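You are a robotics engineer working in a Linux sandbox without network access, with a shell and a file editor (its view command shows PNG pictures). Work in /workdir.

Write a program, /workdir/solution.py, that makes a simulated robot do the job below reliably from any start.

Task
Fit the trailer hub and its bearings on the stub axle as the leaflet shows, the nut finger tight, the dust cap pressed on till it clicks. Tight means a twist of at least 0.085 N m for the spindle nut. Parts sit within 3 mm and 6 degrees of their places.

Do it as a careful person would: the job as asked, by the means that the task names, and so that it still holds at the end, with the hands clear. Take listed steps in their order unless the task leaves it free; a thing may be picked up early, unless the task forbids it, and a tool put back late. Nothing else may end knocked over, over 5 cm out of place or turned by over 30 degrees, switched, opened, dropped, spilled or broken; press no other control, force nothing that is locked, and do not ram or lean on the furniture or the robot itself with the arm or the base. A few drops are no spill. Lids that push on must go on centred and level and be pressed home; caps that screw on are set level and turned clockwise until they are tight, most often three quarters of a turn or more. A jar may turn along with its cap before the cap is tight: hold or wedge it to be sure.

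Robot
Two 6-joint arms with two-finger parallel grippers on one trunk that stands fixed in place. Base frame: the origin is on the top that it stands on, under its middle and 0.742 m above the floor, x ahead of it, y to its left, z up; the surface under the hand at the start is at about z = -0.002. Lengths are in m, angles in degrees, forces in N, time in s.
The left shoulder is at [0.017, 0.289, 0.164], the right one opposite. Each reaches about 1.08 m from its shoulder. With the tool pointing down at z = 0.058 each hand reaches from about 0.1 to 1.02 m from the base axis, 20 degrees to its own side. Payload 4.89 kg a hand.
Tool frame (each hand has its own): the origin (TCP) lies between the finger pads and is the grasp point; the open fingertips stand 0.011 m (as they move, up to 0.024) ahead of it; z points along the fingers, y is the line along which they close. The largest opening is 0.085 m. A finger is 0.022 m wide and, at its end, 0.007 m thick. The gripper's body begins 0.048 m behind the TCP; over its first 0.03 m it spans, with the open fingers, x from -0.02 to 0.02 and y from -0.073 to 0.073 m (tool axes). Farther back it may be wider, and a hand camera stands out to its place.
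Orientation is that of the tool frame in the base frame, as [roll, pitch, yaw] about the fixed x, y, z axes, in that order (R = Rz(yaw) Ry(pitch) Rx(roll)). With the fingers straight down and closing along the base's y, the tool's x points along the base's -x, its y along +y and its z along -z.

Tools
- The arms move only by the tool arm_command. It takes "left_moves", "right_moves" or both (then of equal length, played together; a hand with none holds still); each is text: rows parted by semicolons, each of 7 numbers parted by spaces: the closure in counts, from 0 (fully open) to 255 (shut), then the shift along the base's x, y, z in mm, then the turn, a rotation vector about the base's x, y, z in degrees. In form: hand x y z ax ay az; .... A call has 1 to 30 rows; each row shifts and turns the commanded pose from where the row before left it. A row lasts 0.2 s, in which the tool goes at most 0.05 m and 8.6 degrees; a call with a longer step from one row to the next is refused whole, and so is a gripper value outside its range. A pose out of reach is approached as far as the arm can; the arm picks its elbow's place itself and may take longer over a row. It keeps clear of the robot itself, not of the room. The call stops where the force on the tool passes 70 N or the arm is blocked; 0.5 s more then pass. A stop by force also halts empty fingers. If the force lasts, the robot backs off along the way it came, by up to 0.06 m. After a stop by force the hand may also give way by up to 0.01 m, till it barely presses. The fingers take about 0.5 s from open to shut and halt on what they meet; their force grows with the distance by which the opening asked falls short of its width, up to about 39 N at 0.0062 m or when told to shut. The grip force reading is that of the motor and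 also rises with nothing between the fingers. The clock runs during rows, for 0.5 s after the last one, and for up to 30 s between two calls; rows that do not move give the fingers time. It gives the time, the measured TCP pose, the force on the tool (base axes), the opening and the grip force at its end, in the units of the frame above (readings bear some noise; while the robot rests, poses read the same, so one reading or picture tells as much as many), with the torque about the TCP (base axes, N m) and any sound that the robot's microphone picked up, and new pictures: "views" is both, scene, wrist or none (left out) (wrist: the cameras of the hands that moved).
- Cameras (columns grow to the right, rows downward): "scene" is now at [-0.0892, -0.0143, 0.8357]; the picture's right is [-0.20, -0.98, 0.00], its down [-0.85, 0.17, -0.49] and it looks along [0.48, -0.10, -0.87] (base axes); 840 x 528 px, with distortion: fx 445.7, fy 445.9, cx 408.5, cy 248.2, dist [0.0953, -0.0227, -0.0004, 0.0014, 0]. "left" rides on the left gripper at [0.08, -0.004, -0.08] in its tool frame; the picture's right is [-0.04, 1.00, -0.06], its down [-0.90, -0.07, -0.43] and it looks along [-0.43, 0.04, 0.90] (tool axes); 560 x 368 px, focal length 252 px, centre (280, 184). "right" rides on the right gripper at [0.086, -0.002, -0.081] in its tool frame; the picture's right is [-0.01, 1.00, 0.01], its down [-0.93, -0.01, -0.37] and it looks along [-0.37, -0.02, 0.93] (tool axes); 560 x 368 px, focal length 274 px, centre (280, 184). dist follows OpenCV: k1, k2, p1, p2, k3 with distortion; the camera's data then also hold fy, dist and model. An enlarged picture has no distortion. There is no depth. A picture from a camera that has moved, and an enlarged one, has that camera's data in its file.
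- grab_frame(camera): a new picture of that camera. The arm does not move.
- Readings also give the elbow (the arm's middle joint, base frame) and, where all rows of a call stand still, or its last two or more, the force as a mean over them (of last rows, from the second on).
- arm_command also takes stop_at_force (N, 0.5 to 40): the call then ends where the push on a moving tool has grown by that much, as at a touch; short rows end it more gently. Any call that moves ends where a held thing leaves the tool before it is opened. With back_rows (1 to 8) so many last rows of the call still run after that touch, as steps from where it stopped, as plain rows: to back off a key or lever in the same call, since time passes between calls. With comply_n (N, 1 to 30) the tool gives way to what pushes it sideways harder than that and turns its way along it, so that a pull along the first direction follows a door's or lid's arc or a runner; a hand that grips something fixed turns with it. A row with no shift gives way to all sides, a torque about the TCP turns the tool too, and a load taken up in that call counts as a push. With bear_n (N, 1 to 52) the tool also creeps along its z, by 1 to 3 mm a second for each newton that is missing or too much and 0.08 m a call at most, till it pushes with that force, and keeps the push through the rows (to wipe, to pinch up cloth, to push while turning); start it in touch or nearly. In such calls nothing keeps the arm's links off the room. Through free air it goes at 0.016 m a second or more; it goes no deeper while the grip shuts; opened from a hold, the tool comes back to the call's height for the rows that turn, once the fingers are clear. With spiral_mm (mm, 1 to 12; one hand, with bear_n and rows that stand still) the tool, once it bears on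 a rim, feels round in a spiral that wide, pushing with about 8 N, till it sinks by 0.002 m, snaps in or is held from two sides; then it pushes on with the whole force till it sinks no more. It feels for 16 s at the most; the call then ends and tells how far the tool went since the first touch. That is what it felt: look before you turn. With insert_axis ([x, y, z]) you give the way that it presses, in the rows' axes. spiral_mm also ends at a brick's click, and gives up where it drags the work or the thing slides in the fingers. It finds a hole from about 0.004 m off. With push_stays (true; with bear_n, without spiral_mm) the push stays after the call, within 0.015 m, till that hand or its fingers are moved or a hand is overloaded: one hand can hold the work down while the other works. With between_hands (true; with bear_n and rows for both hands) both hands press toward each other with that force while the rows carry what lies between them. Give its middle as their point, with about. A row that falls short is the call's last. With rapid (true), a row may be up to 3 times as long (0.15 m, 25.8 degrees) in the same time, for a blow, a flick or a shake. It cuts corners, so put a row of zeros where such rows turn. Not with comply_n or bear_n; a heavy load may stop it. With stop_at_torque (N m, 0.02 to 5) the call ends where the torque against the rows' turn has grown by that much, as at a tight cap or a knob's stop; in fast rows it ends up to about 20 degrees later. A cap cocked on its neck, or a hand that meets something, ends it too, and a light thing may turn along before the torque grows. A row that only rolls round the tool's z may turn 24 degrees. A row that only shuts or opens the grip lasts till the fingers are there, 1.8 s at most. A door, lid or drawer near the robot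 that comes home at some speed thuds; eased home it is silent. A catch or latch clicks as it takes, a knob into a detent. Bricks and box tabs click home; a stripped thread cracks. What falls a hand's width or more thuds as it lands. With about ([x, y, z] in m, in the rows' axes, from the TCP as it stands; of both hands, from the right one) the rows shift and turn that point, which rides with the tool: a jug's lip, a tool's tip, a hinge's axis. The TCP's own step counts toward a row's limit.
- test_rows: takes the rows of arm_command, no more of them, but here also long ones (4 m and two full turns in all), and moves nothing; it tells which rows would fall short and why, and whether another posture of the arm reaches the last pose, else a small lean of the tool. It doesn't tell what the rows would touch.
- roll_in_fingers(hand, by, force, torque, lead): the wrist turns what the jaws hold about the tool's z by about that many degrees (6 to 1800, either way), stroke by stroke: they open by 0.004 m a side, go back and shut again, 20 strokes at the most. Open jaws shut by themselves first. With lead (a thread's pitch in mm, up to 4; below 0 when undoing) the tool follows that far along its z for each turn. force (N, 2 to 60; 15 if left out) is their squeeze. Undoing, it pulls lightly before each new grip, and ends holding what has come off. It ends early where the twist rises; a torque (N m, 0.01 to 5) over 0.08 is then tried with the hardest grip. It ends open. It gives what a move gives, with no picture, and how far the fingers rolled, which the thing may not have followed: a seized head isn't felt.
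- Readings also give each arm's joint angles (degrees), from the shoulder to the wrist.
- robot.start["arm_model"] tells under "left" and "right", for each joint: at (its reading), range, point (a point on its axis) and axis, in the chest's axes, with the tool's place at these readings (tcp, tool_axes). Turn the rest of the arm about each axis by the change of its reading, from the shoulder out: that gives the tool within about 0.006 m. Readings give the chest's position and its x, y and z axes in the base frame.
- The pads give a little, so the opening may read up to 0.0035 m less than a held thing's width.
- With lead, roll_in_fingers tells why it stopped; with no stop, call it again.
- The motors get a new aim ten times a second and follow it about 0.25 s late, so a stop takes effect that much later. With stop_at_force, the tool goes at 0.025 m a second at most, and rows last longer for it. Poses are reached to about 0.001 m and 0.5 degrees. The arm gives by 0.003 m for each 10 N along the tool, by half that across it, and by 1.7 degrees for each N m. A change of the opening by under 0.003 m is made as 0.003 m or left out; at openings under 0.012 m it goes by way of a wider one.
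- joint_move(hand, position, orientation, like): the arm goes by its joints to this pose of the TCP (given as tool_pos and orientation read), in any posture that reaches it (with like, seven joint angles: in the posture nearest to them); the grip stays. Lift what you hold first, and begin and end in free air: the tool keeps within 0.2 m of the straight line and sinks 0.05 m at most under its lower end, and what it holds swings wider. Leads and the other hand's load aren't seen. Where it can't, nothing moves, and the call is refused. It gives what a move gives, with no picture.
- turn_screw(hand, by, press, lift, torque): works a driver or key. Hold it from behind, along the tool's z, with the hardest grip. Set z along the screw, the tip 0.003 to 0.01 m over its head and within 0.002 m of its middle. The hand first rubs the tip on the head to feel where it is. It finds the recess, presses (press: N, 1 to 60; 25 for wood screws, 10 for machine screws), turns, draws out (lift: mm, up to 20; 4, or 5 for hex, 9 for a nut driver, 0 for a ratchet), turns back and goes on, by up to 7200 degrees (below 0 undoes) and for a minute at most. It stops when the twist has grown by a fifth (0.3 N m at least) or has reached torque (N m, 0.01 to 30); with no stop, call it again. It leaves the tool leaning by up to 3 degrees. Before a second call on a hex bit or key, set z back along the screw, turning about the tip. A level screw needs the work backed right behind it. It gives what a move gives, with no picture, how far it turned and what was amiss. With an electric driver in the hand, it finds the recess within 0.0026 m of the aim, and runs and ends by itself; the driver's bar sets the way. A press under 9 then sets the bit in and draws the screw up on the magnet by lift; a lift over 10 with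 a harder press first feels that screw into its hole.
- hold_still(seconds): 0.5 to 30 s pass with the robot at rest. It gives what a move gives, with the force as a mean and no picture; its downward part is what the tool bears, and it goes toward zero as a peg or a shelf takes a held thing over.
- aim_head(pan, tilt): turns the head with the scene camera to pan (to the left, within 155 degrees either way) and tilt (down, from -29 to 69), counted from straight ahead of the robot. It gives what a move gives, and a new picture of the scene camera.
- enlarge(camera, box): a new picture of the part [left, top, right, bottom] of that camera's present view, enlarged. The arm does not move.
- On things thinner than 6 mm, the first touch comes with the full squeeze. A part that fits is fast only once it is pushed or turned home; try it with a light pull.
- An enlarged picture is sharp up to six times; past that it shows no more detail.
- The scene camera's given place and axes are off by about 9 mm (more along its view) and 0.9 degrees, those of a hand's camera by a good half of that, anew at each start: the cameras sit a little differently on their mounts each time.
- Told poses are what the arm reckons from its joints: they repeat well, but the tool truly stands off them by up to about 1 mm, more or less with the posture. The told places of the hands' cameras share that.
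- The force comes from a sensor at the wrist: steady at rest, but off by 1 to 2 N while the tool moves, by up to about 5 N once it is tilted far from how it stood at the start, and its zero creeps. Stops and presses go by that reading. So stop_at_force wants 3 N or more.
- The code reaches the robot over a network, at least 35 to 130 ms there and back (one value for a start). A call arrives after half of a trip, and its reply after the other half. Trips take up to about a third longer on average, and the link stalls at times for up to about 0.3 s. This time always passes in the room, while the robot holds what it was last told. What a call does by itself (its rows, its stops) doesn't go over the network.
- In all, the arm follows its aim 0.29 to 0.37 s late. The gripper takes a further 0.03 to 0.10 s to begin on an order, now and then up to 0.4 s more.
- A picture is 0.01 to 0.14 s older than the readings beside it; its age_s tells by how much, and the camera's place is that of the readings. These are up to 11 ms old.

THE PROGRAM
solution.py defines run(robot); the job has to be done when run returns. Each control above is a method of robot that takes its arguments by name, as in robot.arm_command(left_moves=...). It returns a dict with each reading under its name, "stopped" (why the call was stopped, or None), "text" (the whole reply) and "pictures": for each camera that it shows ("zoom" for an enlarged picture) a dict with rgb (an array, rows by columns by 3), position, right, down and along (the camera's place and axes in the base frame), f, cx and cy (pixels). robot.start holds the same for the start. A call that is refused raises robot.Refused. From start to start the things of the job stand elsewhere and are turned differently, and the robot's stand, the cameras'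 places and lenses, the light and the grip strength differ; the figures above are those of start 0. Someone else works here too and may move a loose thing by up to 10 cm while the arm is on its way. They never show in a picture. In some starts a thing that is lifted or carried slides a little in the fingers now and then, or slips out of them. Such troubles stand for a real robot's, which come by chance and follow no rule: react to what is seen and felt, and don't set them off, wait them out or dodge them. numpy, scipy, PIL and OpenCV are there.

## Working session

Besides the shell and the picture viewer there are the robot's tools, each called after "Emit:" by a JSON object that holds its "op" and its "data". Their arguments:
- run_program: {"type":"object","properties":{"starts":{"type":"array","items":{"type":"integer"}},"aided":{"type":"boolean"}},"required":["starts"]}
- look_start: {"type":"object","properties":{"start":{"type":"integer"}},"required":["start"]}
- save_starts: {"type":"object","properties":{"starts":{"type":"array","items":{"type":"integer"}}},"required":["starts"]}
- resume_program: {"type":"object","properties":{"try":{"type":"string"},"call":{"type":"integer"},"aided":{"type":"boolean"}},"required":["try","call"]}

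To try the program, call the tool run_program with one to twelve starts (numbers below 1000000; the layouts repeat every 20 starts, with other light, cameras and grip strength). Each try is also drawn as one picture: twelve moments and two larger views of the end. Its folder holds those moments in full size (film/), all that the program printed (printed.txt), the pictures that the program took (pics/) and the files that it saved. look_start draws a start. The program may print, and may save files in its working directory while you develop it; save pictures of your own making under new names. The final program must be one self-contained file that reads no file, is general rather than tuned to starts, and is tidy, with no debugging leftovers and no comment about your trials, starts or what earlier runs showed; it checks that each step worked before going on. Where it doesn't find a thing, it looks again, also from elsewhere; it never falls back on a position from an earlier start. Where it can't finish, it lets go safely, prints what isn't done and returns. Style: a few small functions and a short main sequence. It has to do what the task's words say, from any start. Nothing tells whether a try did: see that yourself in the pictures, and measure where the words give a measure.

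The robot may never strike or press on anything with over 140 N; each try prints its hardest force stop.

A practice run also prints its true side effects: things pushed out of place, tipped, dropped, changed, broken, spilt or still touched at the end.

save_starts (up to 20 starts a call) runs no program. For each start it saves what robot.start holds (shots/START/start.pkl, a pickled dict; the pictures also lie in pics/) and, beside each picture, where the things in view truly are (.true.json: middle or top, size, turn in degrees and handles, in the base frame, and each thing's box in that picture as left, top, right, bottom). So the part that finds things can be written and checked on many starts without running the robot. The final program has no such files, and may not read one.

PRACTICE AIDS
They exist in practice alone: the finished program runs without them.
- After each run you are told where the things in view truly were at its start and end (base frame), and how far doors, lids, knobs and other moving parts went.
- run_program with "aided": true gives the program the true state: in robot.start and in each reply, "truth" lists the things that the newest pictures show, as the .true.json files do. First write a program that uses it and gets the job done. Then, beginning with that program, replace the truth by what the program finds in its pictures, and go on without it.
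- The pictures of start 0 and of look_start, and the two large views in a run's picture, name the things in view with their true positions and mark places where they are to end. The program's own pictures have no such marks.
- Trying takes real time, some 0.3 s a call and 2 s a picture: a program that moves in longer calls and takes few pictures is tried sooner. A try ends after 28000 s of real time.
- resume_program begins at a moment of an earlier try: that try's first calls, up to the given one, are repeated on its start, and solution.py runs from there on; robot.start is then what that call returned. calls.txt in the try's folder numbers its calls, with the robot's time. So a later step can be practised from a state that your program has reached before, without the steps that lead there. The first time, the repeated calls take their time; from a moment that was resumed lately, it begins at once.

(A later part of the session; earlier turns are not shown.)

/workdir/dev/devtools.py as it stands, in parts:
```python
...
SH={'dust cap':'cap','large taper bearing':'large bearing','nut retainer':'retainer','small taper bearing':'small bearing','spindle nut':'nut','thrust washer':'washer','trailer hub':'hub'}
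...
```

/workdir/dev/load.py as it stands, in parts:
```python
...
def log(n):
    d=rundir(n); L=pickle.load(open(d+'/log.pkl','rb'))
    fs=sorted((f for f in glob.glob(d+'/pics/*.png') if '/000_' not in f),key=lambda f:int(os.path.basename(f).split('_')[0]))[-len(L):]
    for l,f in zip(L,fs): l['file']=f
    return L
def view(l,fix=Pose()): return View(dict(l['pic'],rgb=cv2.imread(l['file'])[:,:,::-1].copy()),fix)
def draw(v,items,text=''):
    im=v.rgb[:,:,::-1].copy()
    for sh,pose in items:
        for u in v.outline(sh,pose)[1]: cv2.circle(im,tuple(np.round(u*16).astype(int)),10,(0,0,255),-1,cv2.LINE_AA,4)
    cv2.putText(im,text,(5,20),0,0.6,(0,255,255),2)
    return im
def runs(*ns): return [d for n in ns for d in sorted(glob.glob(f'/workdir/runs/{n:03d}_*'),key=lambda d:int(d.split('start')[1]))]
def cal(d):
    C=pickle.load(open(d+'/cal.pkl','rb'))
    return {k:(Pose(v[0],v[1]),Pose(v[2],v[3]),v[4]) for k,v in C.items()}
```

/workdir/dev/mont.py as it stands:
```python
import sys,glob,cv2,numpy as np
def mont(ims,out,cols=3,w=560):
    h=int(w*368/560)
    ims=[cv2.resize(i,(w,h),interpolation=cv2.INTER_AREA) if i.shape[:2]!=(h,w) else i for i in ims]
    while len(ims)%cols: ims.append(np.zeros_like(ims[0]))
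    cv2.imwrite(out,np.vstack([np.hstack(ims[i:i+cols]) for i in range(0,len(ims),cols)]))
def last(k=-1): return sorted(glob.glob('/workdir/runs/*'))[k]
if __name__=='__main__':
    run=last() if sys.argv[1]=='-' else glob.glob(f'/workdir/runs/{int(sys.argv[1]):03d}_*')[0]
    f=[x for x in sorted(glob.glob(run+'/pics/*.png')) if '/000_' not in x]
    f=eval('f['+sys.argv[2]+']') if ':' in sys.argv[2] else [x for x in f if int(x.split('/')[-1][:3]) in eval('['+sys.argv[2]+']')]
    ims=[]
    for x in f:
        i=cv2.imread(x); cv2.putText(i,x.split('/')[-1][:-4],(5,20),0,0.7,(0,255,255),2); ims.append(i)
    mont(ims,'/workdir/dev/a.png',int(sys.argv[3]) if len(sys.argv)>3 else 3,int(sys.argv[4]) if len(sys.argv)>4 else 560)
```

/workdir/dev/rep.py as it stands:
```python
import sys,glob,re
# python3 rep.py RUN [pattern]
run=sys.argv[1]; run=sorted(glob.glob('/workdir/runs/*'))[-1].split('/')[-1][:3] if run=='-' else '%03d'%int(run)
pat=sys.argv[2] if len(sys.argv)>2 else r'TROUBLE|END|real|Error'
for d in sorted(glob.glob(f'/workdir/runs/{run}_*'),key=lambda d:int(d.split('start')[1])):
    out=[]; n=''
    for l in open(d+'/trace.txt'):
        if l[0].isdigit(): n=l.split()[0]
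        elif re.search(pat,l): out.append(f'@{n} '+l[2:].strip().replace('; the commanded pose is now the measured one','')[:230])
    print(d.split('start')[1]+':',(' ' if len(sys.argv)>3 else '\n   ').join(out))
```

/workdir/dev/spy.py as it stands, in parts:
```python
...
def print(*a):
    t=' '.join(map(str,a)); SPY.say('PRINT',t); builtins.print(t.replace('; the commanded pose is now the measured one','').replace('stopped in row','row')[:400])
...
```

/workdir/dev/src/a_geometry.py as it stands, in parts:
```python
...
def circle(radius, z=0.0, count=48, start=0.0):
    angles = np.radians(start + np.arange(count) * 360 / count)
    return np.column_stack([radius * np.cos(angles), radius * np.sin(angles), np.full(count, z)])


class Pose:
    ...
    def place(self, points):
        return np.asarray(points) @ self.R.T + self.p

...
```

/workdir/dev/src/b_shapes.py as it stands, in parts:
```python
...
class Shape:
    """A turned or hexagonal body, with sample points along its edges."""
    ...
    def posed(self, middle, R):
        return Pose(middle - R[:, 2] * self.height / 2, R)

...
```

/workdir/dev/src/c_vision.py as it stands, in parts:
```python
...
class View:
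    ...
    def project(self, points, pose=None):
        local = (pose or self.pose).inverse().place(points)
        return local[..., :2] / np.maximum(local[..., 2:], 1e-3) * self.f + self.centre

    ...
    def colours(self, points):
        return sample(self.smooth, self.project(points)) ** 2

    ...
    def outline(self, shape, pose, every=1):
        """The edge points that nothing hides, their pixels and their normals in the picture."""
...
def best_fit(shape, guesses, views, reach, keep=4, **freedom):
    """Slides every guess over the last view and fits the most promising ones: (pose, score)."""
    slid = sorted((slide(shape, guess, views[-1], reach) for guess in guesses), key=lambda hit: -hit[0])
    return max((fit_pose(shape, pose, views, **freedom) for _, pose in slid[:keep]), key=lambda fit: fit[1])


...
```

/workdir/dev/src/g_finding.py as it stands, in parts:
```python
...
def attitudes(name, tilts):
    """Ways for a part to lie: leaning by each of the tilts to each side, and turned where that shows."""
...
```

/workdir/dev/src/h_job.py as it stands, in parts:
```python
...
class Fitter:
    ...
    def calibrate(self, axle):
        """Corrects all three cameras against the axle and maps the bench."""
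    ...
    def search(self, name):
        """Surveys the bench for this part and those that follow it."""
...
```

Emit:
{"op": "run_program", "data": {"starts": [0,1,2,3,4,5,6,7,8,9,10,11], "aided": true}}

```text
start 0: the program ran to its end; ended at 756 s after 296 calls; force stops 0; side effects: none; picture: runs/024_start0/film.png
truly, at the start (base frame, m): large taper bearing middle [0.484, 0.091, 0.006], turned 43.0 degrees; trailer hub middle [0.371, 0.231, 0.026], turned 8.0 degrees; small taper bearing middle [0.494, 0.001, 0.006], turned 172.0 degrees; thrust washer middle [0.281, -0.139, 0.018], turned -96.0 degrees; nut retainer middle [0.208, -0.33, 0.006], turned 77.0 degrees; spindle nut middle [0.508, -0.245, 0.004], turned -145.0 degrees; dust cap middle [0.515, 0.174, 0.021], turned 87.0 degrees; leaflet middle [0.677, -0.012, 0.137], turned -96.0 degrees
truly, at the end (base frame, m): large taper bearing middle [0.339, 0.037, 0.051], turned 48.0 degrees; trailer hub middle [0.339, 0.036, 0.072], turned -6.0 degrees; small taper bearing middle [0.339, 0.036, 0.097], turned -173.0 degrees; thrust washer middle [0.338, 0.036, 0.107], turned -80.0 degrees; nut retainer middle [0.339, 0.036, 0.122], turned 114.0 degrees; spindle nut middle [0.339, 0.036, 0.116], turned -70.0 degrees; dust cap middle [0.339, 0.036, 0.116], turned 62.0 degrees

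start 1: the program ran to its end; ended at 797 s after 298 calls; force stops 0; side effects: none; picture: runs/024_start1/film.png
truly, at the start (base frame, m): large taper bearing middle [0.514, 0.048, 0.006], turned 83.0 degrees; trailer hub middle [0.298, 0.356, 0.026], turned 43.0 degrees; small taper bearing middle [0.54, -0.026, 0.006], turned -19.0 degrees; thrust washer middle [0.387, -0.149, 0.008], turned -70.0 degrees; nut retainer middle [0.161, -0.209, 0.006], turned 85.0 degrees; spindle nut middle [0.358, -0.062, 0.01], turned -177.0 degrees; dust cap middle [0.517, 0.185, 0.021], turned 60.0 degrees; leaflet middle [0.701, -0.045, 0.126], turned -95.0 degrees
truly, at the end (base frame, m): large taper bearing middle [0.375, 0.067, 0.051], turned 100.0 degrees; trailer hub middle [0.376, 0.067, 0.073], turned 2.0 degrees; small taper bearing middle [0.375, 0.067, 0.098], turned -3.0 degrees; thrust washer middle [0.374, 0.066, 0.108], turned -40.0 degrees; nut retainer middle [0.375, 0.066, 0.122], turned 129.0 degrees; spindle nut middle [0.375, 0.067, 0.117], turned 57.0 degrees; dust cap middle [0.376, 0.067, 0.116], turned 42.0 degrees

start 2: the program ran to its end; ended at 722 s after 320 calls; force stops 0; side effects: none; picture: runs/024_start2/film.png
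truly, at the start (base frame, m): large taper bearing middle [0.364, -0.233, 0.007], turned 98.0 degrees; trailer hub middle [0.418, 0.161, 0.02], turned 113.0 degrees; small taper bearing middle [0.585, -0.118, -0.001], turned 32.0 degrees; thrust washer middle [0.315, -0.176, 0.01], turned -85.0 degrees; nut retainer middle [0.517, -0.22, -0.001], turned 135.0 degrees; spindle nut middle [0.225, -0.187, -0.003], turned -13.0 degrees; dust cap middle [0.359, 0.304, 0.015], turned -95.0 degrees; leaflet middle [0.665, 0.169, 0.114], turned -84.0 degrees; axle seal box middle [0.646, 0.476, 0.009], turned -66.0 degrees
truly, at the end (base frame, m): trailer hub middle [0.339, 0.007, 0.07], turned 95.0 degrees; small taper bearing middle [0.339, 0.008, 0.097], turned 58.0 degrees; thrust washer middle [0.339, 0.007, 0.108], turned -64.0 degrees; nut retainer middle [0.517, -0.22, -0.001], turned 135.0 degrees; spindle nut middle [0.339, 0.007, 0.118], turned -115.0 degrees; dust cap middle [0.359, 0.304, 0.015], turned -95.0 degrees
The retainer: it is not where it was seen
The retainer: it was not found
The retainer: it was not found
The retainer: it was not found
The retainer: it was not found
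The retainer: it was not found
The retainer: it was not found
The retainer: it was not found
Stopped, because the retainer could not be fitted. Not fitted: retainer, cap.

start 3: the program ran to its end; ended at 744 s after 284 calls; force stops 0; side effects: none; picture: runs/024_start3/film.png
truly, at the start (base frame, m): large taper bearing middle [0.291, 0.142, 0.002], turned 143.0 degrees; trailer hub middle [0.166, 0.261, 0.023], turned -66.0 degrees; small taper bearing middle [0.226, -0.151, 0.002], turned 71.0 degrees; thrust washer middle [0.299, -0.197, 0.014], turned -86.0 degrees; nut retainer middle [0.495, -0.321, 0.002], turned 160.0 degrees; spindle nut middle [0.196, 0.026, 0.001], turned 20.0 degrees; dust cap middle [0.434, 0.153, 0.018], turned 21.0 degrees; leaflet middle [0.67, -0.053, 0.117], turned -92.0 degrees
truly, at the end (base frame, m): large taper bearing middle [0.327, -0.014, 0.048], turned 122.0 degrees; trailer hub middle [0.328, -0.014, 0.071], turned -176.0 degrees; small taper bearing middle [0.327, -0.014, 0.096], turned 97.0 degrees; thrust washer middle [0.327, -0.014, 0.107], turned -63.0 degrees; nut retainer middle [0.327, -0.014, 0.122], turned -159.0 degrees; dust cap middle [0.328, -0.014, 0.115], turned 17.0 degrees

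start 4: the program ran to its end; ended at 868 s after 314 calls; force stops 0; side effects: none; picture: runs/024_start4/film.png
truly, at the start (base frame, m): large taper bearing middle [0.152, -0.195, 0.0], turned -1.0 degrees; trailer hub middle [0.444, 0.257, 0.019], turned 70.0 degrees; small taper bearing middle [0.453, 0.065, 0.0], turned -135.0 degrees; thrust washer middle [0.277, -0.017, 0.013], turned -97.0 degrees; nut retainer middle [0.247, -0.061, 0.008], turned 155.0 degrees; spindle nut middle [0.211, 0.156, -0.001], turned 51.0 degrees; dust cap middle [0.328, 0.059, 0.015], turned 92.0 degrees; leaflet middle [0.637, 0.167, 0.125], turned -99.0 degrees
truly, at the end (base frame, m): trailer hub middle [0.337, 0.157, 0.063], turned 83.0 degrees; small taper bearing middle [0.337, 0.157, 0.087], turned -129.0 degrees; thrust washer middle [0.337, 0.157, 0.096], turned -71.0 degrees; nut retainer middle [0.337, 0.158, 0.11], turned 162.0 degrees; dust cap middle [0.337, 0.157, 0.104], turned 87.0 degrees

start 5: the program ran to its end; ended at 838 s after 317 calls; force stops 0; side effects: none; picture: runs/024_start5/film.png
truly, at the start (base frame, m): large taper bearing middle [0.333, -0.202, 0.013], turned 172.0 degrees; trailer hub middle [0.479, 0.032, 0.024], turned -69.0 degrees; small taper bearing middle [0.491, -0.119, 0.005], turned -137.0 degrees; thrust washer middle [0.35, -0.089, 0.008], turned -104.0 degrees; nut retainer middle [0.25, -0.219, 0.01], turned 152.0 degrees; spindle nut middle [0.17, -0.012, 0.004], turned -82.0 degrees; dust cap middle [0.327, 0.253, 0.02], turned 58.0 degrees; leaflet middle [0.685, 0.018, 0.124], turned -87.0 degrees
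truly, at the end (base frame, m): trailer hub middle [0.336, 0.088, 0.069], turned 1.0 degrees; small taper bearing middle [0.336, 0.088, 0.093], turned -104.0 degrees; thrust washer middle [0.335, 0.088, 0.102], turned -85.0 degrees; nut retainer middle [0.336, 0.088, 0.116], turned 164.0 degrees; dust cap middle [0.336, 0.088, 0.11], turned 42.0 degrees

start 6: the program ran to its end; ended at 784 s after 315 calls; force stops 0; side effects: none; picture: runs/024_start6/film.png
truly, at the start (base frame, m): large taper bearing middle [0.452, 0.082, 0.001], turned 130.0 degrees; trailer hub middle [0.288, 0.233, 0.02], turned -141.0 degrees; small taper bearing middle [0.488, -0.282, 0.001], turned 110.0 degrees; thrust washer middle [0.283, -0.084, 0.013], turned -90.0 degrees; nut retainer middle [0.328, -0.26, 0.005], turned 30.0 degrees; spindle nut middle [0.175, 0.024, -0.001], turned 131.0 degrees; dust cap middle [0.367, -0.003, 0.016], turned 125.0 degrees; leaflet middle [0.643, 0.029, 0.12], turned -80.0 degrees
truly, at the end (base frame, m): large taper bearing middle [0.322, 0.096, 0.045], turned 135.0 degrees; trailer hub middle [0.322, 0.096, 0.066], turned -90.0 degrees; small taper bearing middle [0.323, 0.097, 0.09], turned 160.0 degrees; thrust washer middle [0.322, 0.097, 0.1], turned -85.0 degrees; nut retainer middle [0.323, 0.096, 0.114], turned 20.0 degrees; dust cap middle [0.322, 0.096, 0.108], turned 82.0 degrees

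start 7: the program ran to its end; ended at 872 s after 326 calls; force stops 0; side effects: none; picture: runs/024_start7/film.png
truly, at the start (base frame, m): large taper bearing middle [0.392, -0.147, 0.006], turned -126.0 degrees; trailer hub middle [0.248, 0.255, 0.027], turned -103.0 degrees; small taper bearing middle [0.118, 0.061, 0.006], turned 169.0 degrees; thrust washer middle [0.206, -0.11, 0.018], turned -91.0 degrees; nut retainer middle [0.074, -0.276, 0.006], turned -45.0 degrees; spindle nut middle [0.418, 0.042, 0.005], turned -113.0 degrees; dust cap middle [0.375, 0.161, 0.022], turned 14.0 degrees; leaflet middle [0.57, 0.051, 0.14], turned -91.0 degrees
truly, at the end (base frame, m): large taper bearing middle [0.248, 0.069, 0.052], turned -80.0 degrees; trailer hub middle [0.248, 0.069, 0.075], turned -91.0 degrees; small taper bearing middle [0.248, 0.069, 0.1], turned 165.0 degrees; thrust washer middle [0.248, 0.069, 0.111], turned -80.0 degrees; nut retainer middle [0.248, 0.069, 0.126], turned -14.0 degrees; spindle nut middle [0.248, 0.069, 0.12], turned 123.0 degrees; dust cap middle [0.248, 0.069, 0.119], turned -15.0 degrees

start 8: the program ran to its end; ended at 449 s after 198 calls; force stops 0; side effects: none; picture: runs/024_start8/film.png
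truly, at the start (base frame, m): large taper bearing middle [0.16, -0.192, 0.0], turned -129.0 degrees; trailer hub middle [0.463, 0.352, 0.019], turned 146.0 degrees; small taper bearing middle [0.16, -0.029, 0.0], turned -112.0 degrees; thrust washer middle [0.312, -0.084, 0.012], turned -96.0 degrees; nut retainer middle [0.354, -0.186, 0.008], turned 1.0 degrees; spindle nut middle [0.519, -0.047, -0.002], turned 47.0 degrees; dust cap middle [0.513, 0.22, 0.014], turned 10.0 degrees; leaflet middle [0.737, 0.069, 0.132], turned -98.0 degrees
truly, at the end (base frame, m): large taper bearing middle [0.371, 0.091, 0.049], turned -143.0 degrees; trailer hub middle [0.463, 0.352, 0.019], turned 146.0 degrees; small taper bearing middle [0.16, -0.029, 0.0], turned -112.0 degrees; thrust washer middle [0.312, -0.084, 0.012], turned -96.0 degrees; nut retainer middle [0.354, -0.186, 0.008], turned 1.0 degrees; spindle nut middle [0.519, -0.047, -0.002], turned 47.0 degrees; dust cap middle [0.513, 0.22, 0.014], turned 10.0 degrees
The large bearing: the fingers did not close on it
The large bearing: it is not seen on its seat
The large bearing: it was not found
The large bearing: it was not found
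The large bearing: it was not found
The large bearing: it was not found
The large bearing: it was not found
The large bearing: it was not found
Stopped, because the large bearing could not be fitted. Not fitted: large bearing, hub, small bearing, washer, nut, retainer, cap.

start 9: the program ran to its end; ended at 1051 s after 401 calls; force stops 0; side effects: none; picture: runs/024_start9/film.png
truly, at the start (base frame, m): large taper bearing middle [0.399, 0.085, 0.007], turned 53.0 degrees; trailer hub middle [0.005, 0.218, 0.029], turned 45.0 degrees; small taper bearing middle [0.398, -0.008, 0.007], turned -7.0 degrees; thrust washer middle [0.232, -0.075, 0.018], turned -85.0 degrees; nut retainer middle [0.208, -0.021, 0.012], turned 165.0 degrees; spindle nut middle [0.292, -0.134, 0.013], turned -41.0 degrees; dust cap middle [0.365, 0.258, 0.023], turned -63.0 degrees; leaflet middle [0.589, 0.197, 0.132], turned -94.0 degrees
truly, at the end (base frame, m): large taper bearing middle [0.258, 0.107, 0.056], turned 81.0 degrees; trailer hub middle [0.257, 0.107, 0.079], turned 95.0 degrees; small taper bearing middle [0.258, 0.107, 0.106], turned 18.0 degrees; thrust washer middle [0.258, 0.107, 0.117], turned -77.0 degrees; nut retainer middle [0.257, 0.107, 0.133], turned 175.0 degrees; dust cap middle [0.258, 0.107, 0.127], turned -94.0 degrees
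The hub: row 11 (right hand): the held thing left the tool
The hub: row 10 (right hand): the held thing left the tool
The retainer: the fingers met something beside it
The retainer: the fingers met something beside it

start 10: the program ran to its end; ended at 520 s after 231 calls; force stops 0; side effects: none; picture: runs/024_start10/film.png
truly, at the start (base frame, m): large taper bearing middle [0.238, -0.227, 0.0], turned 130.0 degrees; trailer hub middle [0.195, 0.291, 0.019], turned -72.0 degrees; small taper bearing middle [0.249, -0.073, 0.008], turned -136.0 degrees; thrust washer middle [0.278, 0.016, 0.013], turned -92.0 degrees; nut retainer middle [0.454, -0.019, 0.0], turned -73.0 degrees; spindle nut middle [0.515, -0.128, -0.001], turned -147.0 degrees; dust cap middle [0.254, 0.1, 0.015], turned 150.0 degrees; leaflet middle [0.64, 0.152, 0.126], turned -82.0 degrees
truly, at the end (base frame, m): large taper bearing middle [0.324, 0.194, 0.052], turned 171.0 degrees; trailer hub middle [0.195, 0.291, 0.019], turned -72.0 degrees; small taper bearing middle [0.249, -0.073, 0.008], turned -136.0 degrees; thrust washer middle [0.278, 0.016, 0.013], turned -92.0 degrees; nut retainer middle [0.454, -0.019, 0.0], turned -73.0 degrees; spindle nut middle [0.515, -0.128, -0.001], turned -147.0 degrees; dust cap middle [0.254, 0.1, 0.015], turned 150.0 degrees
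The large bearing: it is not seen on its seat
The large bearing: the fingers met something beside it
The large bearing: it is not where it was seen
The large bearing: it was not found
The large bearing: it was not found
The large bearing: the fingers met something beside it
The large bearing: it was not found
The large bearing: it was not found
Stopped, because the large bearing could not be fitted. Not fitted: large bearing, hub, small bearing, washer, nut, retainer, cap.

start 11: the program ran to its end; ended at 820 s after 318 calls; force stops 0; side effects: none; picture: runs/024_start11/film.png
truly, at the start (base frame, m): large taper bearing middle [0.347, -0.185, 0.009], turned -121.0 degrees; trailer hub middle [0.213, 0.207, 0.022], turned 148.0 degrees; small taper bearing middle [0.46, -0.129, 0.001], turned 53.0 degrees; thrust washer middle [0.266, -0.207, 0.013], turned -92.0 degrees; nut retainer middle [0.195, -0.137, 0.001], turned 150.0 degrees; spindle nut middle [0.343, -0.274, 0.007], turned -166.0 degrees; dust cap middle [0.42, 0.13, 0.017], turned -99.0 degrees; leaflet middle [0.622, -0.022, 0.118], turned -89.0 degrees
truly, at the end (base frame, m): large taper bearing middle [0.313, -0.028, 0.048], turned -94.0 degrees; trailer hub middle [0.313, -0.029, 0.071], turned 179.0 degrees; small taper bearing middle [0.313, -0.028, 0.097], turned 83.0 degrees; thrust washer middle [0.313, -0.028, 0.108], turned -64.0 degrees; nut retainer middle [0.313, -0.028, 0.123], turned 131.0 degrees; dust cap middle [0.313, -0.029, 0.117], turned -103.0 degrees
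The retainer: the fingers did not close on it
```

```bash
cd /workdir/dev; python3 rep.py 24 'END|real' 1 | cut -c1-220; echo; python3 rep.py 24 'fit seen_on' 1 | sed 's/fit seen_on_seat://g; s/large bearing//g' | cut -c1-250; echo;  python3 rep.py 24 '< touch_top' 1 | sed 's/< touch_top cpu0..//g; s/@[0-9]* //g; s/ bearing//g'
```

```text
0: @296 END lar 1/1/0 hub 0/1/0 sma 0/1/0 was 1/1/0 nut 0/1/0 ret 0/1/0 cap 0/2/0 yaw -0.4 @296 real 751 s, 323 MB
1: @298 END lar 1/0/0 hub 1/1/0 sma 1/1/0 was 1/1/0 nut 1/1/0 ret 0/0/0 cap 1/1/0 yaw 0.7 @298 real 810 s, 318 MB
2: @320 END lar 1/1/0 hub 1/1/0 sma 2/1/0 was 1/2/0 nut 1/2/0 ret 288/-124/0 cap 298/-100/0 yaw -0.3 @320 real 850 s, 338 MB
3: @284 END lar 0/0/0 hub 1/1/0 sma 0/1/0 was 0/1/0 nut 0/1/0 ret 0/1/0 cap 1/1/0 yaw 0.2 @284 real 775 s, 346 MB
4: @314 END lar 1/0/0 hub 1/1/0 sma 1/1/0 was 1/1/0 nut 1/1/0 ret 2/0/0 cap 1/1/0 yaw -0.3 @314 real 853 s, 325 MB
5: @317 END lar 1/0/0 hub 1/1/0 sma 1/2/0 was 1/1/0 nut 1/2/0 ret 1/1/0 cap 1/2/0 yaw -0.7 @317 real 881 s, 344 MB
6: @315 END lar 1/1/0 hub 1/1/0 sma 1/1/0 was 1/1/0 nut 1/1/0 ret 1/0/0 cap 1/1/0 yaw -0.5 @315 real 808 s, 336 MB
7: @326 END lar 0/-0/0 hub 0/1/0 sma 0/1/0 was 0/1/0 nut 0/1/0 ret 0/1/0 cap 0/1/0 yaw -0.2 @326 real 903 s, 327 MB
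8: @198 END lar 1/7/1 hub 276/-43/0 sma 243/-86/0 was 185/-84/0 nut 202/-106/0 ret 278/-102/0 cap 191/-89/0 yaw -27.9 @198 real 589 s, 344 MB
9: @401 END lar 1/1/0 hub 1/1/0 sma 1/1/0 was 1/1/0 nut 1/2/0 ret 1/1/0 cap 1/3/0 yaw 0.4 @401 real 1088 s, 326 MB
10: @231 END lar 1/11/0 hub 161/-42/0 sma 277/-77/0 was 184/-82/0 nut 375/-104/0 ret 250/-109/0 cap 117/-87/0 yaw 19.8 @231 real 577 s, 334 MB
11: @318 END lar 0/0/0 hub 1/1/0 sma 0/1/0 was 0/1/0 nut 0/1/0 ret 0/1/0 cap 1/2/0 yaw 1.2 @318 real 891 s, 325 MB

0: @103   0.41 [0.8 0.3 -0.7] t0.1/0 @131 hub hub 0.42 [0.4 -0.3 -0.4] t0.3/0 y-0.0
1: @103   0.44 [-0.0 -0.5 -0.4] t1.4/1 @134 hub hub 0.43 [0.2 -0.4 -0.9] t0.3/0 y0.2
2: @103   0.50 [0.3 -0.2 -1.0] t0.5/0 @131 hub hub 0.43 [0.6 -0.2 -0.5] t0.0/0 y-1.4
3: @102   0.50 [0.5 -0.3 -0.1] t0.0/0 @133 hub hub 0.44 [-0.1 0.2 -0.5] t0.2/0 y-0.0
4: @103   0.51 [-0.4 0.6 -1.2] t0.2/0 @132 hub hub 0.44 [0.1 0.3 -0.8] t0.3/0 y0.4
5: @103   0.49 [0.1 -0.4 -0.6] t0.0/0 @132 hub hub 0.45 [-0.1 0.1 -1.1] t0.1/0 y0.3
6: @103   0.45 [-0.4 0.5 -0.5] t0.4/0 @130 hub hub 0.40 [-0.6 1.0 -0.9] t0.4/0 y0.1
7: @102   0.45 [0.6 0.6 -0.1] t0.5/0 @129 hub hub 0.40 [-0.1 0.8 -0.7] t0.3/0 y0.2
8: @131   0.43 [0.9 -0.3 -0.8] t0.6/1 @134   0.41 [1.0 -0.2 -0.9] t0.7/1
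9: @103   0.48 [-0.4 1.1 -1.3] t0.2/0 @182 hub hub 0.45 [0.1 0.4 -0.8] t0.1/0 y0.4 @192 hub hub 0.44 [0.1 0.5 -0.8] t0.1/0 y-0.3
10: @102   0.46 [-0.5 0.0 -1.4] t0.5/0 @105   0.49 [-0.3 -0.3 -1.6] t0.7/0 @133   0.48 [-0.4 -0.2 -1.3] t0.6/0 @206   0.46 [-0.3 -0.2 -1.5] t0.7/0
11: @100   0.49 [0.2 0.2 -0.4] t0.2/0 @129 hub hub 0.50 [0.1 0.4 -0.4] t0.0/0 y-0.4

0:  hub 0.7  small 13.5  washer 1.0  nut 9.9  nut 5.4  nut 1.2  retainer 0.5  cap 1.9
1:  hub 0.8  small 10.0  washer 0.8  nut 11.9  nut 7.5  nut 3.1  nut 1.0  retainer -0.2  cap 1.9
2:  hub 1.0  small 1.1  washer 1.0  nut 9.8  nut 5.2  nut 1.3
3:  hub 1.1  small 11.4  washer 1.0  nut 9.5  nut 5.1  nut 0.9  retainer 0.2  cap 1.6
4:  hub 0.7  small 11.6  washer 0.5  nut 11.1  nut 7.1  nut 3.0  nut 1.0  nut 1.1  retainer 0.0  cap 2.0
5:  hub 0.8  small 13.3  washer 0.8  nut 11.1  nut 6.9  nut 2.9  nut 0.9  retainer 0.7  cap 2.6
6:  hub 0.9  small 11.1  washer 0.9  nut 10.1  nut 5.7  nut 1.6  nut 1.1  retainer -0.0  cap 2.1
7:  hub 0.6  small 9.2  washer 0.7  nut 10.7  nut 6.2  nut 1.7  nut 1.0  nut 1.0  retainer 0.2  cap 1.0
8: 
9:  hub 1.1  small 1.0  washer 0.9  nut 11.0  nut 6.1  nut 1.6  nut 1.1  retainer -0.0  cap 2.3
10: 
11:  hub 0.9  small 9.2  washer 1.1  nut 10.4  nut 5.9  nut 1.6  nut 1.2  retainer 0.1  cap 2.0
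```

```bash
cd /workdir/dev; cat > stat.py <<'E'
import sys,glob,re,collections
import numpy as np
D=collections.defaultdict(list)
for r in sys.argv[1:]:
  for d in sorted(glob.glob('/workdir/runs/%03d_*'%int(r)),key=lambda d:int(d.split('start')[1])):
    for l in open(d+'/trace.txt'):
        m=re.match(r'# fit (inspect|check_hold|seen_on_seat):(\w+).* (\d\.\d\d) (?:\[(.*)\] )?t([\d.]+)/?(\d*)',l)
        if m: D[m[1],m[2]].append((float(m[3]),d.split('start')[1],m[4],float(m[5]),int(m[6] or 0)))
for k,v in sorted(D.items()):
    v.sort(); E=np.array([[float(x) for x in a[2].split()] for a in v if a[2]] or [[0,0,0]])
    print(*k,len(v),'med %.2f'%np.median([a[0] for a in v]),'low',' '.join('%.2f(%s)'%a[:2] for a in v[:4]),'| xy %.1f %.1f z %.1f %.1f'%(np.median(np.hypot(*E.T[:2])),np.hypot(*E.T[:2]).max(),np.median(E[:,2]),abs(E[:,2]).max()),'tilt',' '.join('%.0f/%d(%s)'%(a[3],a[4],a[1]) for a in v if abs(a[3]-a[4])>2.5))
E
mv stat.py fits.py; python3 fits.py 24; grep -n -B12 -A3 'fit seen_on' ../runs/024_start10/trace.txt | head -18 | cut -c1-200
```

```text
check_hold cap 9 med 0.41 low 0.35(7) 0.36(9) 0.37(6) 0.41(0) | xy 0.7 1.8 z 0.2 1.5 tilt 1/4(9) 4/0(0) 1/4(5)
check_hold hub 10 med 0.42 low 0.30(9) 0.36(0) 0.39(1) 0.41(6) | xy 0.7 1.0 z 0.1 0.9 tilt 
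check_hold large 12 med 0.77 low 0.71(1) 0.73(0) 0.73(8) 0.75(4) | xy 0.8 1.1 z -0.5 1.6 tilt 
check_hold nut 10 med 0.66 low 0.60(1) 0.62(0) 0.62(9) 0.64(7) | xy 0.5 1.3 z 0.2 0.9 tilt 
check_hold retainer 9 med 0.50 low 0.43(7) 0.45(6) 0.48(1) 0.48(5) | xy 0.6 1.4 z -0.5 1.4 tilt 
check_hold small 10 med 0.74 low 0.72(4) 0.72(6) 0.73(1) 0.74(0) | xy 0.6 1.1 z -0.3 0.9 tilt 
check_hold washer 10 med 0.66 low 0.56(1) 0.58(7) 0.59(0) 0.63(6) | xy 0.6 1.1 z -0.5 1.1 tilt 
inspect cap 9 med 0.58 low 0.52(4) 0.54(11) 0.57(6) 0.58(3) | xy 0.9 2.3 z 0.5 2.1 tilt 6/0(4) 5/0(3) 5/0(9) 4/0(7) 4/0(5)
inspect hub 12 med 0.50 low 0.44(6) 0.46(0) 0.48(1) 0.49(7) | xy 0.5 1.1 z -0.6 1.3 tilt 
inspect large 16 med 0.73 low 0.20(10) 0.41(10) 0.44(10) 0.69(8) | xy 0.6 152.5 z -0.9 9.3 tilt 6/0(10)
inspect nut 10 med 0.62 low 0.54(0) 0.56(6) 0.57(4) 0.62(1) | xy 0.6 1.2 z 0.3 1.1 tilt 
inspect retainer 13 med 0.57 low 0.47(7) 0.50(9) 0.51(9) 0.53(6) | xy 0.7 1.8 z -0.7 1.8 tilt 
inspect small 10 med 0.78 low 0.76(0) 0.76(1) 0.76(6) 0.77(3) | xy 0.5 1.0 z -0.1 0.9 tilt 
inspect washer 10 med 0.72 low 0.63(4) 0.67(0) 0.68(7) 0.70(1) | xy 0.6 1.4 z -0.3 0.8 tilt 
seen_on_seat hub 11 med 0.44 low 0.40(6) 0.40(7) 0.42(0) 0.43(1) | xy 0.4 1.2 z -0.8 1.1 tilt 
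seen_on_seat large 16 med 0.47 low 0.41(0) 0.41(8) 0.43(8) 0.44(1) | xy 0.5 1.2 z -0.9 1.6 tilt 
124-# < check_hold cpu0.1 held [0.5 0.1 25.5][0.3 0.1]
125-# > slide_on:large bearing
126-95 199.1 (1.6) arm_command r n4 g255 [0.1, -1.1, -14.2, -0.2, -0.2, 0.1]  -> [0.3239, 0.1944, 0.1503] [179.9, -0.2, -124.3] [0.2, 0.4, -0.1] [-0.07, 0.03, 0.02] 0.0429  
127-96 205.8 (6.9) arm_command r n30 g255 [0.0, 0.0, -44.3, 0.0, 0.0, 0.0] {'stop_at_force': 5} -> [0.3241, 0.1945, 0.1053] [179.9, -0.2, -124.3] [0.5, 0.4, -0.4] [-0.06, 0.08, 0.01] 0.0429  
128-97 211.6 (6.6) arm_command r n30 g255 [0.0, 0.0, -44.3, 0.0, 0.0, 0.0] {'stop_at_force': 5} -> [0.3242, 0.1942, 0.0718] [179.9, -0.2, -124.3] [0.1, 0.5, 0.2] [-0.03, 0.03, -0.01] 0.0429 stopped in
129-# < slide_on cpu0.0 True
130-98 213.2 (1.5) arm_command r n3 g94 [0.0, 0.0, 0.0, 0.0, 0.0, 0.0]  -> [0.3242, 0.1942, 0.0718] [179.9, -0.2, -124.3] [0.4, 0.2, 0.4] [-0.02, 0.05, 0.01] 0.0535  
131-99 216.2 (2.0) arm_command r n11 g94 [0.0, 0.0, 118.2, 0.0, 0.0, 0.0]  -> [0.3241, 0.1943, 0.1905] [179.9, -0.2, -124.3] [0.0, -0.1, -0.5] [0.01, -0.01, -0.02] 0.0535  
132-# > seen_on_seat:large bearing
133-100 217.7 (1.2) arm_command r n4 g94 [-0.6, -0.4, -9.8, 0.1, -0.2, 0.1]  -> [0.3233, 0.194, 0.1803] [-179.7, 0.2, -124.3] [-0.1, 0.6, 0.6] [-0.09, 0.0, 0.01] 0.0535  
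134-101 219.3 (1.7) arm_command r n3 g0 [0.0, 0.0, 0.0, 0.0, 0.0, 0.0]  -> [0.3233, 0.1941, 0.1803] [-179.7, 0.2, -124.3] [0.0, 0.6, 0.4] [-0.08, 0.03, 0.02] 0.0851  
135-102  (0.7) enlarge  {'camera': 'right', 'box': [227, 131, 354, 214]} ->   
136:# fit seen_on_seat:large bearing large bearing 0.46 [-0.5 0.0 -1.4] t0.5/0
137-# PRINT The large bearing: it is not seen on its seat
138-# > free_hand:large bearing
139-103 221.0 (1.0) arm_command r n4 g0 [0.0, 0.0, 9.7, 0.0, 0.0, 0.0]  -> [0.3233, 0.194, 0.1898] [-179.7, 0.2, -124.3] [0.2, 0.3, -0.1] [-0.04, 0.01, -0.01] 0.0851  
140-# > is_on_axle:large bearing
141-# > seen_on_seat:large bearing
```

```bash
cd /workdir/dev; cat > press.py <<'E'
import sys,glob,re
for d in sorted(glob.glob('/workdir/runs/%03d_*'%int(sys.argv[1])),key=lambda d:int(d.split('start')[1])):
    on=False; out=[]; s=''
    for l in open(d+'/trace.txt'):
        m=re.search(r'< calibrate.* s (\d\.\d\d)',l)
        if m: s=m[1]
        if l.startswith('# >'): on=sys.argv[2] in l; z0=None; go=False
        if on and ('stop_at_force' in l and 'stopped' in l): go=True
        if on and go and l[0].isdigit():
            v=[eval(x) for x in re.findall(r'\[[-\d., ]+\]',l)]
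            if len(v)<5 or v[0][2]>5: continue
            z0=z0 or v[1][2]; out.append('%.1f:%.0f%s'%((z0-v[1][2])*1e3,v[3][2],'!' if 'heard' in l else ''))
    print(d.split('start')[1],s,' '.join(out))
E
python3 press.py 24 press_home:small; python3 press.py 24 press_home:cap; grep -h heard ../runs/024*/trace.txt | cut -c1-75,140-300 | head -20
```

```text
0 0.99 0.0:1 0.0:4 0.6:8 2.0:10 2.1:17 4.1:17 4.4:23 6.1:25 6.5:30 8.3:31 10.1:31 12.6:33 12.6:38 12.6:45 12.6:49 12.6:57
1 0.99 0.0:1 0.3:2 1.3:7 2.2:10 3.7:11 6.3:12 8.6:12 9.7:14 9.8:22 9.9:26
2 1.07 0.0:2 0.1:4 0.2:11 0.3:16 0.6:22 0.4:29 0.4:34 0.4:39 0.5:44 0.3:5 0.4:12 0.4:18 0.5:23 0.5:30 0.6:34 0.5:42 0.5:46 0.8:53
3 1.03 0.0:0 0.6:1 1.5:6 2.0:11 3.5:13 4.6:17 5.7:20 7.2:23 10.5:22 11.0:27 11.0:31 11.0:38 11.0:46 11.1:50 11.1:58
4 0.94 0.0:1 1.0:2 1.7:8 2.6:11 3.9:14 6.1:15 7.7:18 10.3:18 12.2:20
5 0.94 0.0:0 0.0:3 0.0:10 2.3:11 2.4:17 2.8:21 4.4:22 4.4:28 7.4:30 6.5:34 6.7:39 9.7:39 11.3:41 12.3:44 12.6:50 12.7:55 12.7:60
6 0.97 0.0:1 0.0:3 0.3:10 1.9:11 3.3:14 4.3:17 6.7:16 9.3:17 10.2:19 10.3:27 10.3:31 10.3:38 10.3:43 10.2:49 10.2:53 10.2:60
7 1.02 0.0:0 0.1:3 0.5:8 1.4:11 3.1:13 5.3:16 7.2:16 8.6:18 8.7:25 8.6:30 8.6:37 8.6:42 8.6:48 8.6:53 8.6:60
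8 0.95 
9 1.08 0.0:1 -0.2:3 -0.2:10 -0.1:15 -0.1:21 0.0:27 0.0:33 0.0:38 0.1:45 0.1:50 0.1:56
10 0.95 
11 1.04 0.0:-0 0.5:0 1.8:5 3.6:7 4.9:8 7.6:10 8.8:12 8.9:17 9.0:23 9.0:29 9.0:35 9.0:42 9.0:47 9.1:54 9.1:59
0 0.99 0.0:1 0.2:4 1.2:8! 1.3:13 1.4:20 1.5:25 1.5:30 1.6:36 -175.9:-0 -175.9:-0
1 0.99 0.0:1 0.0:3 0.3:10 0.5:15 1.6:18! -175.8:0 -176.1:-0
2 1.07 
3 1.03 0.0:1 0.2:5 0.4:10 1.4:13! -175.3:-0 -175.8:0
4 0.94 0.0:1 0.1:5 0.3:9 0.4:13 0.5:20 0.6:24 0.7:28 0.8:35 0.8:39 1.7:44! -188.6:0 -188.5:-0
5 0.94 0.0:1 0.2:5 0.4:10 0.6:15 1.4:19! 1.5:26 1.6:31 1.6:39 1.7:44 1.7:51 1.8:56 -182.5:0 -182.9:0
6 0.97 0.0:1 0.0:3 0.2:10 0.3:14 0.4:19 0.8:26 0.8:30 0.9:37 1.0:42 1.1:46 1.8:51! -184.5:0 -184.3:0
7 1.02 0.0:2 0.0:4 0.1:11 0.2:17 0.3:24 0.3:30 0.4:37 0.4:42 0.5:48 0.5:55 0.5:60 -173.0:1 -172.9:0
8 0.95 
9 1.08 0.0:0! 0.1:4 0.1:9 0.2:13 0.3:21 0.3:25 0.3:31 0.4:36 0.4:43 0.5:48 0.5:54 0.5:58 -163.4:-0 -163.6:-0
10 0.95 
11 1.04 0.0:1 0.1:2 0.3:10 0.5:15 0.3:20 0.5:27 1.5:30! 1.6:38 -174.7:-1 -174.4:-0
286 733.3 (3.0) arm_command l n3 g255 [0.0, -0.0, -2.5, 0.0, 0.0, 0.0]  -> .18, 0.03, 0.01] 0.0  ['heard: snap']
293 781.1 (3.5) arm_command l n3 g255 [-0.1, 0.0, -2.5, 0.0, 0.0, 0.0]  -> 0.13, 0.0, 0.04] 0.0  ['heard: snap']
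312 802.0 (5.0) arm_command r n3 g255 [-0.2, -0.0, -2.5, 0.0, 0.0, 0.0]  ->3] [-0.18, 0.34, -0.01] 0.0  ['heard: snap']
279 729.0 (3.9) arm_command r n3 g255 [-0.0, 0.0, -2.5, 0.0, 0.0, 0.0]  -> .2] [-0.13, 0.12, 0.03] 0.0  ['heard: snap']
309 849.7 (4.4) arm_command r n3 g255 [-0.1, -0.2, -2.5, 0.0, 0.0, 0.0]  ->4] [-0.21, 0.21, 0.0] 0.0  ['heard: snap']
306 814.5 (4.5) arm_command l n3 g255 [-0.1, 0.1, -2.5, 0.0, 0.0, 0.0]  -> [-0.12, 0.08, 0.01] 0.0  ['heard: snap']
310 766.1 (2.6) arm_command r n3 g255 [-0.2, -0.3, -2.5, 0.0, 0.0, 0.0]  ->0] [-0.24, 0.3, 0.02] 0.0  ['heard: snap']
306 829.6 (3.4) arm_command l n3 g255 [0.0, 0.0, -4.4, 0.0, 0.0, 0.0] {'sto[-0.3, 0.4, -2.0] [-0.05, -0.01, 0.01] 0.0536 stopped in row 3 (left hand): the force on the tool changed by as much as was asked; the commanded pose now lies on
385 1019.1 (4.4) arm_command r n21 g255 [-0.0, -0.5, -51.9, 0.0, 0.0, 0.1] 123.6] [0.0, 0.6, 0.3] [-0.04, 0.03, 0.03] 0.0 stopped in row 20 (right hand): the force on the tool changed by as much as was asked; the commanded pose now lies
```

```bash
cd /workdir/dev; grep -A8 'pick:retainer' ../runs/024_start2/trace.txt | head -9 | cut -c1-220;  grep 'survey cpu' ../runs/024_start2/trace.txt | head -2 | cut -c1-400; grep -B1 -A1 'TROUBLE' ../runs/024_start9/trace.txt | grep -v PRINT | cut -c1-250; ls ../runs/024_start2/pics | tail -135 | head -8
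```

```text
# > pick:retainer
# > inspect:retainer
238  (0.1) test_rows r n4 g184 [178.7, -226.8, -196.2, -0.4, -0.2, -27.6]  ->   ['every row is in reach']
239 622.9 (0.9) arm_command r n3 g106 [0.0, 0.0, 0.0, 0.0, 0.0, 0.0]  -> [0.3393, 0.0066, 0.2097] [180.0, 0.0, -137.4] [0.7, -0.4, 0.4] [0.04, 0.12, -0.02] 0.0496  
240 628.6 (3.6) arm_command r n25 g106 [178.8, -226.9, -134.6, 0.0, 0.0, -27.6]  -> [0.5184, -0.2208, 0.0749] [179.8, 0.3, -164.8] [0.2, -0.1, 0.7] [0.0, 0.05, 0.01] 0.0496  
241  (1.0) enlarge  {'camera': 'right', 'box': [173, 108, 359, 230]} ->   
# fit inspect:retainer retainer 0.59 [0.4 -0.6 -1.8] t0.2/0
# TROUBLE inspect:retainer it is not where it was seen ([0.517, -0.22, -0.001], 0)
# PRINT The retainer: it is not where it was seen
# < survey cpu15.9 sma 0.62 [-1.1 0.4 0.4] t0.7/0 | lar 0.62 [1.4 -0.3 -1.5] t0.8/0 | cap 0.55 [-2.7 -3.6 4.6] t7.5/0 | was 0.54 [0.8 -0.2 -0.6] t1.6/0 | hub 0.51 [1.2 -0.4 -1.4] t0.1/0 y0.1 | nut 0.51 [2.5 -1.8 2.1] t18.2/0 y-0.3 | ret 0.47 [1.1 -0.3 -1.9] t0.5/0
# < survey cpu5.6 cap 0.58 [-2.7 -3.6 4.5] t7.4/0
112 243.2 (3.5) arm_command r n22 g255 [252.2, -110.1, 166.0, -0.1, -0.0, 48.1]  -> [0.1599, 0.168, 0.1162] [-179.9, -0.4, -105.9] [0.4, 0.0, -0.4] [-0.01, 0.1, 0.01] 0.0 stopped in row 11 (right hand): the held thing left the tool; the commanded pos
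# TROUBLE thread_on:hub stopped in row 11 (right hand): the held thing left the tool; the commanded pose is now the measured one ([0.11, 0.192, 0.029], 0)
--
138 322.5 (2.5) arm_command r n18 g255 [148.3, -84.5, 163.6, -0.1, 0.1, 33.3]  -> [0.1913, 0.1537, 0.1957] [-179.8, -0.2, -100.9] [-0.3, -0.3, -0.8] [0.03, -0.05, 0.01] 0.0 stopped in row 10 (right hand): the held thing left the tool; the commanded p
# TROUBLE thread_on:hub stopped in row 10 (right hand): the held thing left the tool; the commanded pose is now the measured one ([0.166, 0.152, 0.048], 13)
--
307 834.5 (5.0) arm_command r n29 g106 [1.3, -17.3, -57.8, -0.2, -0.0, 0.1] {'stop_at_force': 4} -> [0.2066, -0.014, 0.034] [-170.2, -14.6, -120.0] [0.0, -0.7, 1.3] [0.12, 0.04, 0.02] 0.05 stopped in row 27 (right hand): the force on the tool changed
# TROUBLE pick:retainer the fingers met something beside it ([0.208, -0.021, 0.012], 17)
--
330 890.2 (5.7) arm_command r n29 g106 [1.8, -17.1, -57.2, 0.1, 0.2, 0.0] {'stop_at_force': 4} -> [0.2091, -0.014, 0.033] [-179.0, -17.0, -89.9] [0.1, 0.1, 0.4] [-0.01, 0.07, 0.02] 0.05 stopped in row 28 (right hand): the force on the tool changed by
# TROUBLE pick:retainer the fingers met something beside it ([0.208, -0.021, 0.012], 17)
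211_zoom.png
227_zoom.json
227_zoom.png
234_zoom.json
234_zoom.png
279_zoom.json
279_zoom.png
285_zoom.json
```

```bash
cd /workdir/dev; cat > t_cap.py <<'E'
from load import *
ims=[]
for d in runs(24):
    s=int(d.split('start')[1]); L=log(d); C=cal(d)
    for l in L:
        if (l['tag'] in('inspect:cap','check_hold:cap') and s in(4,5,0,9)) or (l['tag']=='inspect:retainer' and s==2):
            n=l['tag'].split(':')[1]; fix,ax,sc=C[l['camera']]; v=view(l,fix); sh=Shape(n,sc); t=l['truth'][n]
            P,score=best_fit(sh,[sh.posed(np.array(t['centre']),np.eye(3))],[v],0.004,tip=0.01)
            ims.append(draw(v,[(sh,P)],f'{s} {l["tag"]} {score:.2f} t{t["tilt"]}'))
mont(ims,'a.png',3,500)
E
python3 t_cap.py
```

```text
(no output)
```

View /workdir/dev/a.png

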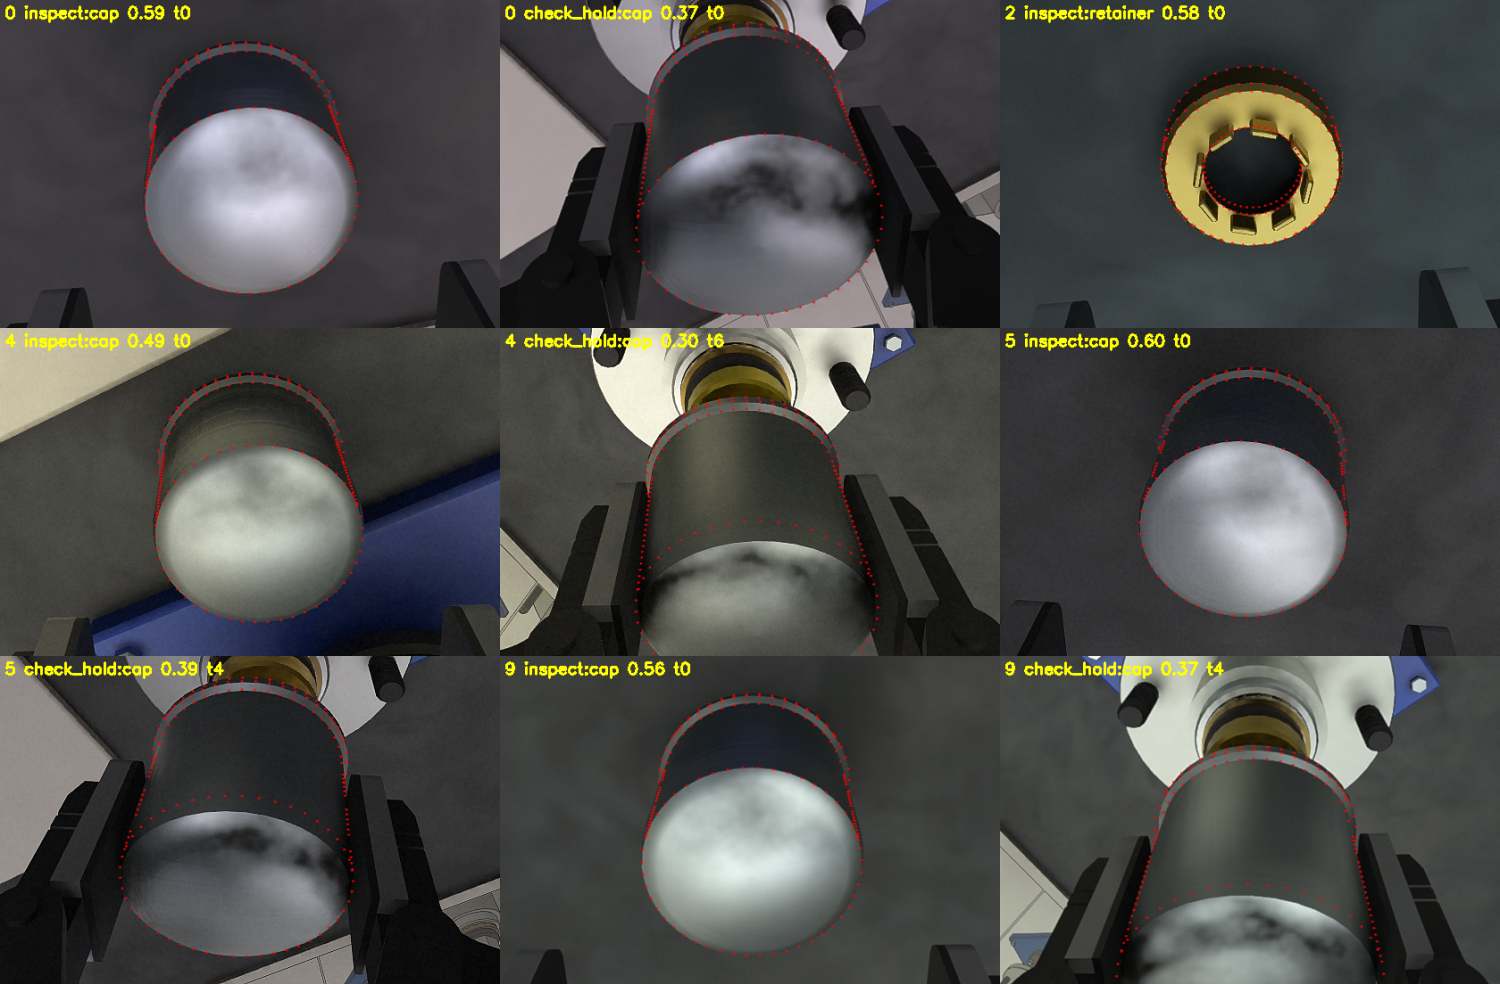

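```bash
cd /workdir/dev; cat > t_col.py <<'E'
from load import *
import collections
R=collections.defaultdict(list)
for d in runs(*map(int,sys.argv[1:])):
    L=log(d); fix,ax,s=cal(d)['scene']; Ls=[l for l in L if l['tag']=='search:large bearing'][:9]; V=[view(l,fix) for l in Ls]
    T={}
    for l in Ls: T.update(l['truth'])
    for n in SH.values():
        sh=Shape(n,s); c=np.array(T[n]['centre']); v=min(V,key=lambda v:abs(v.project(c)/v.size-.5).max())
        pose,sc=best_fit(sh,[sh.posed(c,A) for A in attitudes(n,(0,12,24))],[v],0.005,rise=.3)
        points, middle = v.outline(sh, pose)[0], sh.middle(pose)
        grey=np.percentile(v.rgb[::8,::8],35,axis=(0,1))
        col=v.colours(np.vstack([middle + (points - middle) * inward for inward in (0.85, 0.95)]))/grey
        b=np.percentile(((col[:,0]+col[:,1])/2-col[:,2])/(col.sum(1)+0.5),67)
        dark=np.median(v.colours(pose.place(circle(0.76 * sh.radius, sh.height)))/grey)
        R[n].append((sc,b,dark))
for n,v in R.items():
    v=np.array(v); print(n.ljust(14),*('%s %.2f..%.2f'%(k,a.min(),a.max()) for k,a in zip(('score','brass','light'),v.T)))
E
python3 t_col.py 24
```

```text
cap            score 0.47..0.61 brass -0.01..0.01 light 1.94..3.23
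large bearing  score 0.51..0.62 brass 0.01..0.03 light 2.68..3.47
retainer       score 0.39..0.59 brass 0.20..0.28 light 1.06..3.75
small bearing  score 0.57..0.67 brass 0.01..0.04 light 3.02..3.90
nut            score 0.58..0.75 brass -0.01..0.02 light 2.40..3.39
washer         score 0.46..0.71 brass 0.01..0.04 light 0.72..1.02
hub            score 0.52..0.58 brass -0.00..0.02 light 1.01..2.81
```

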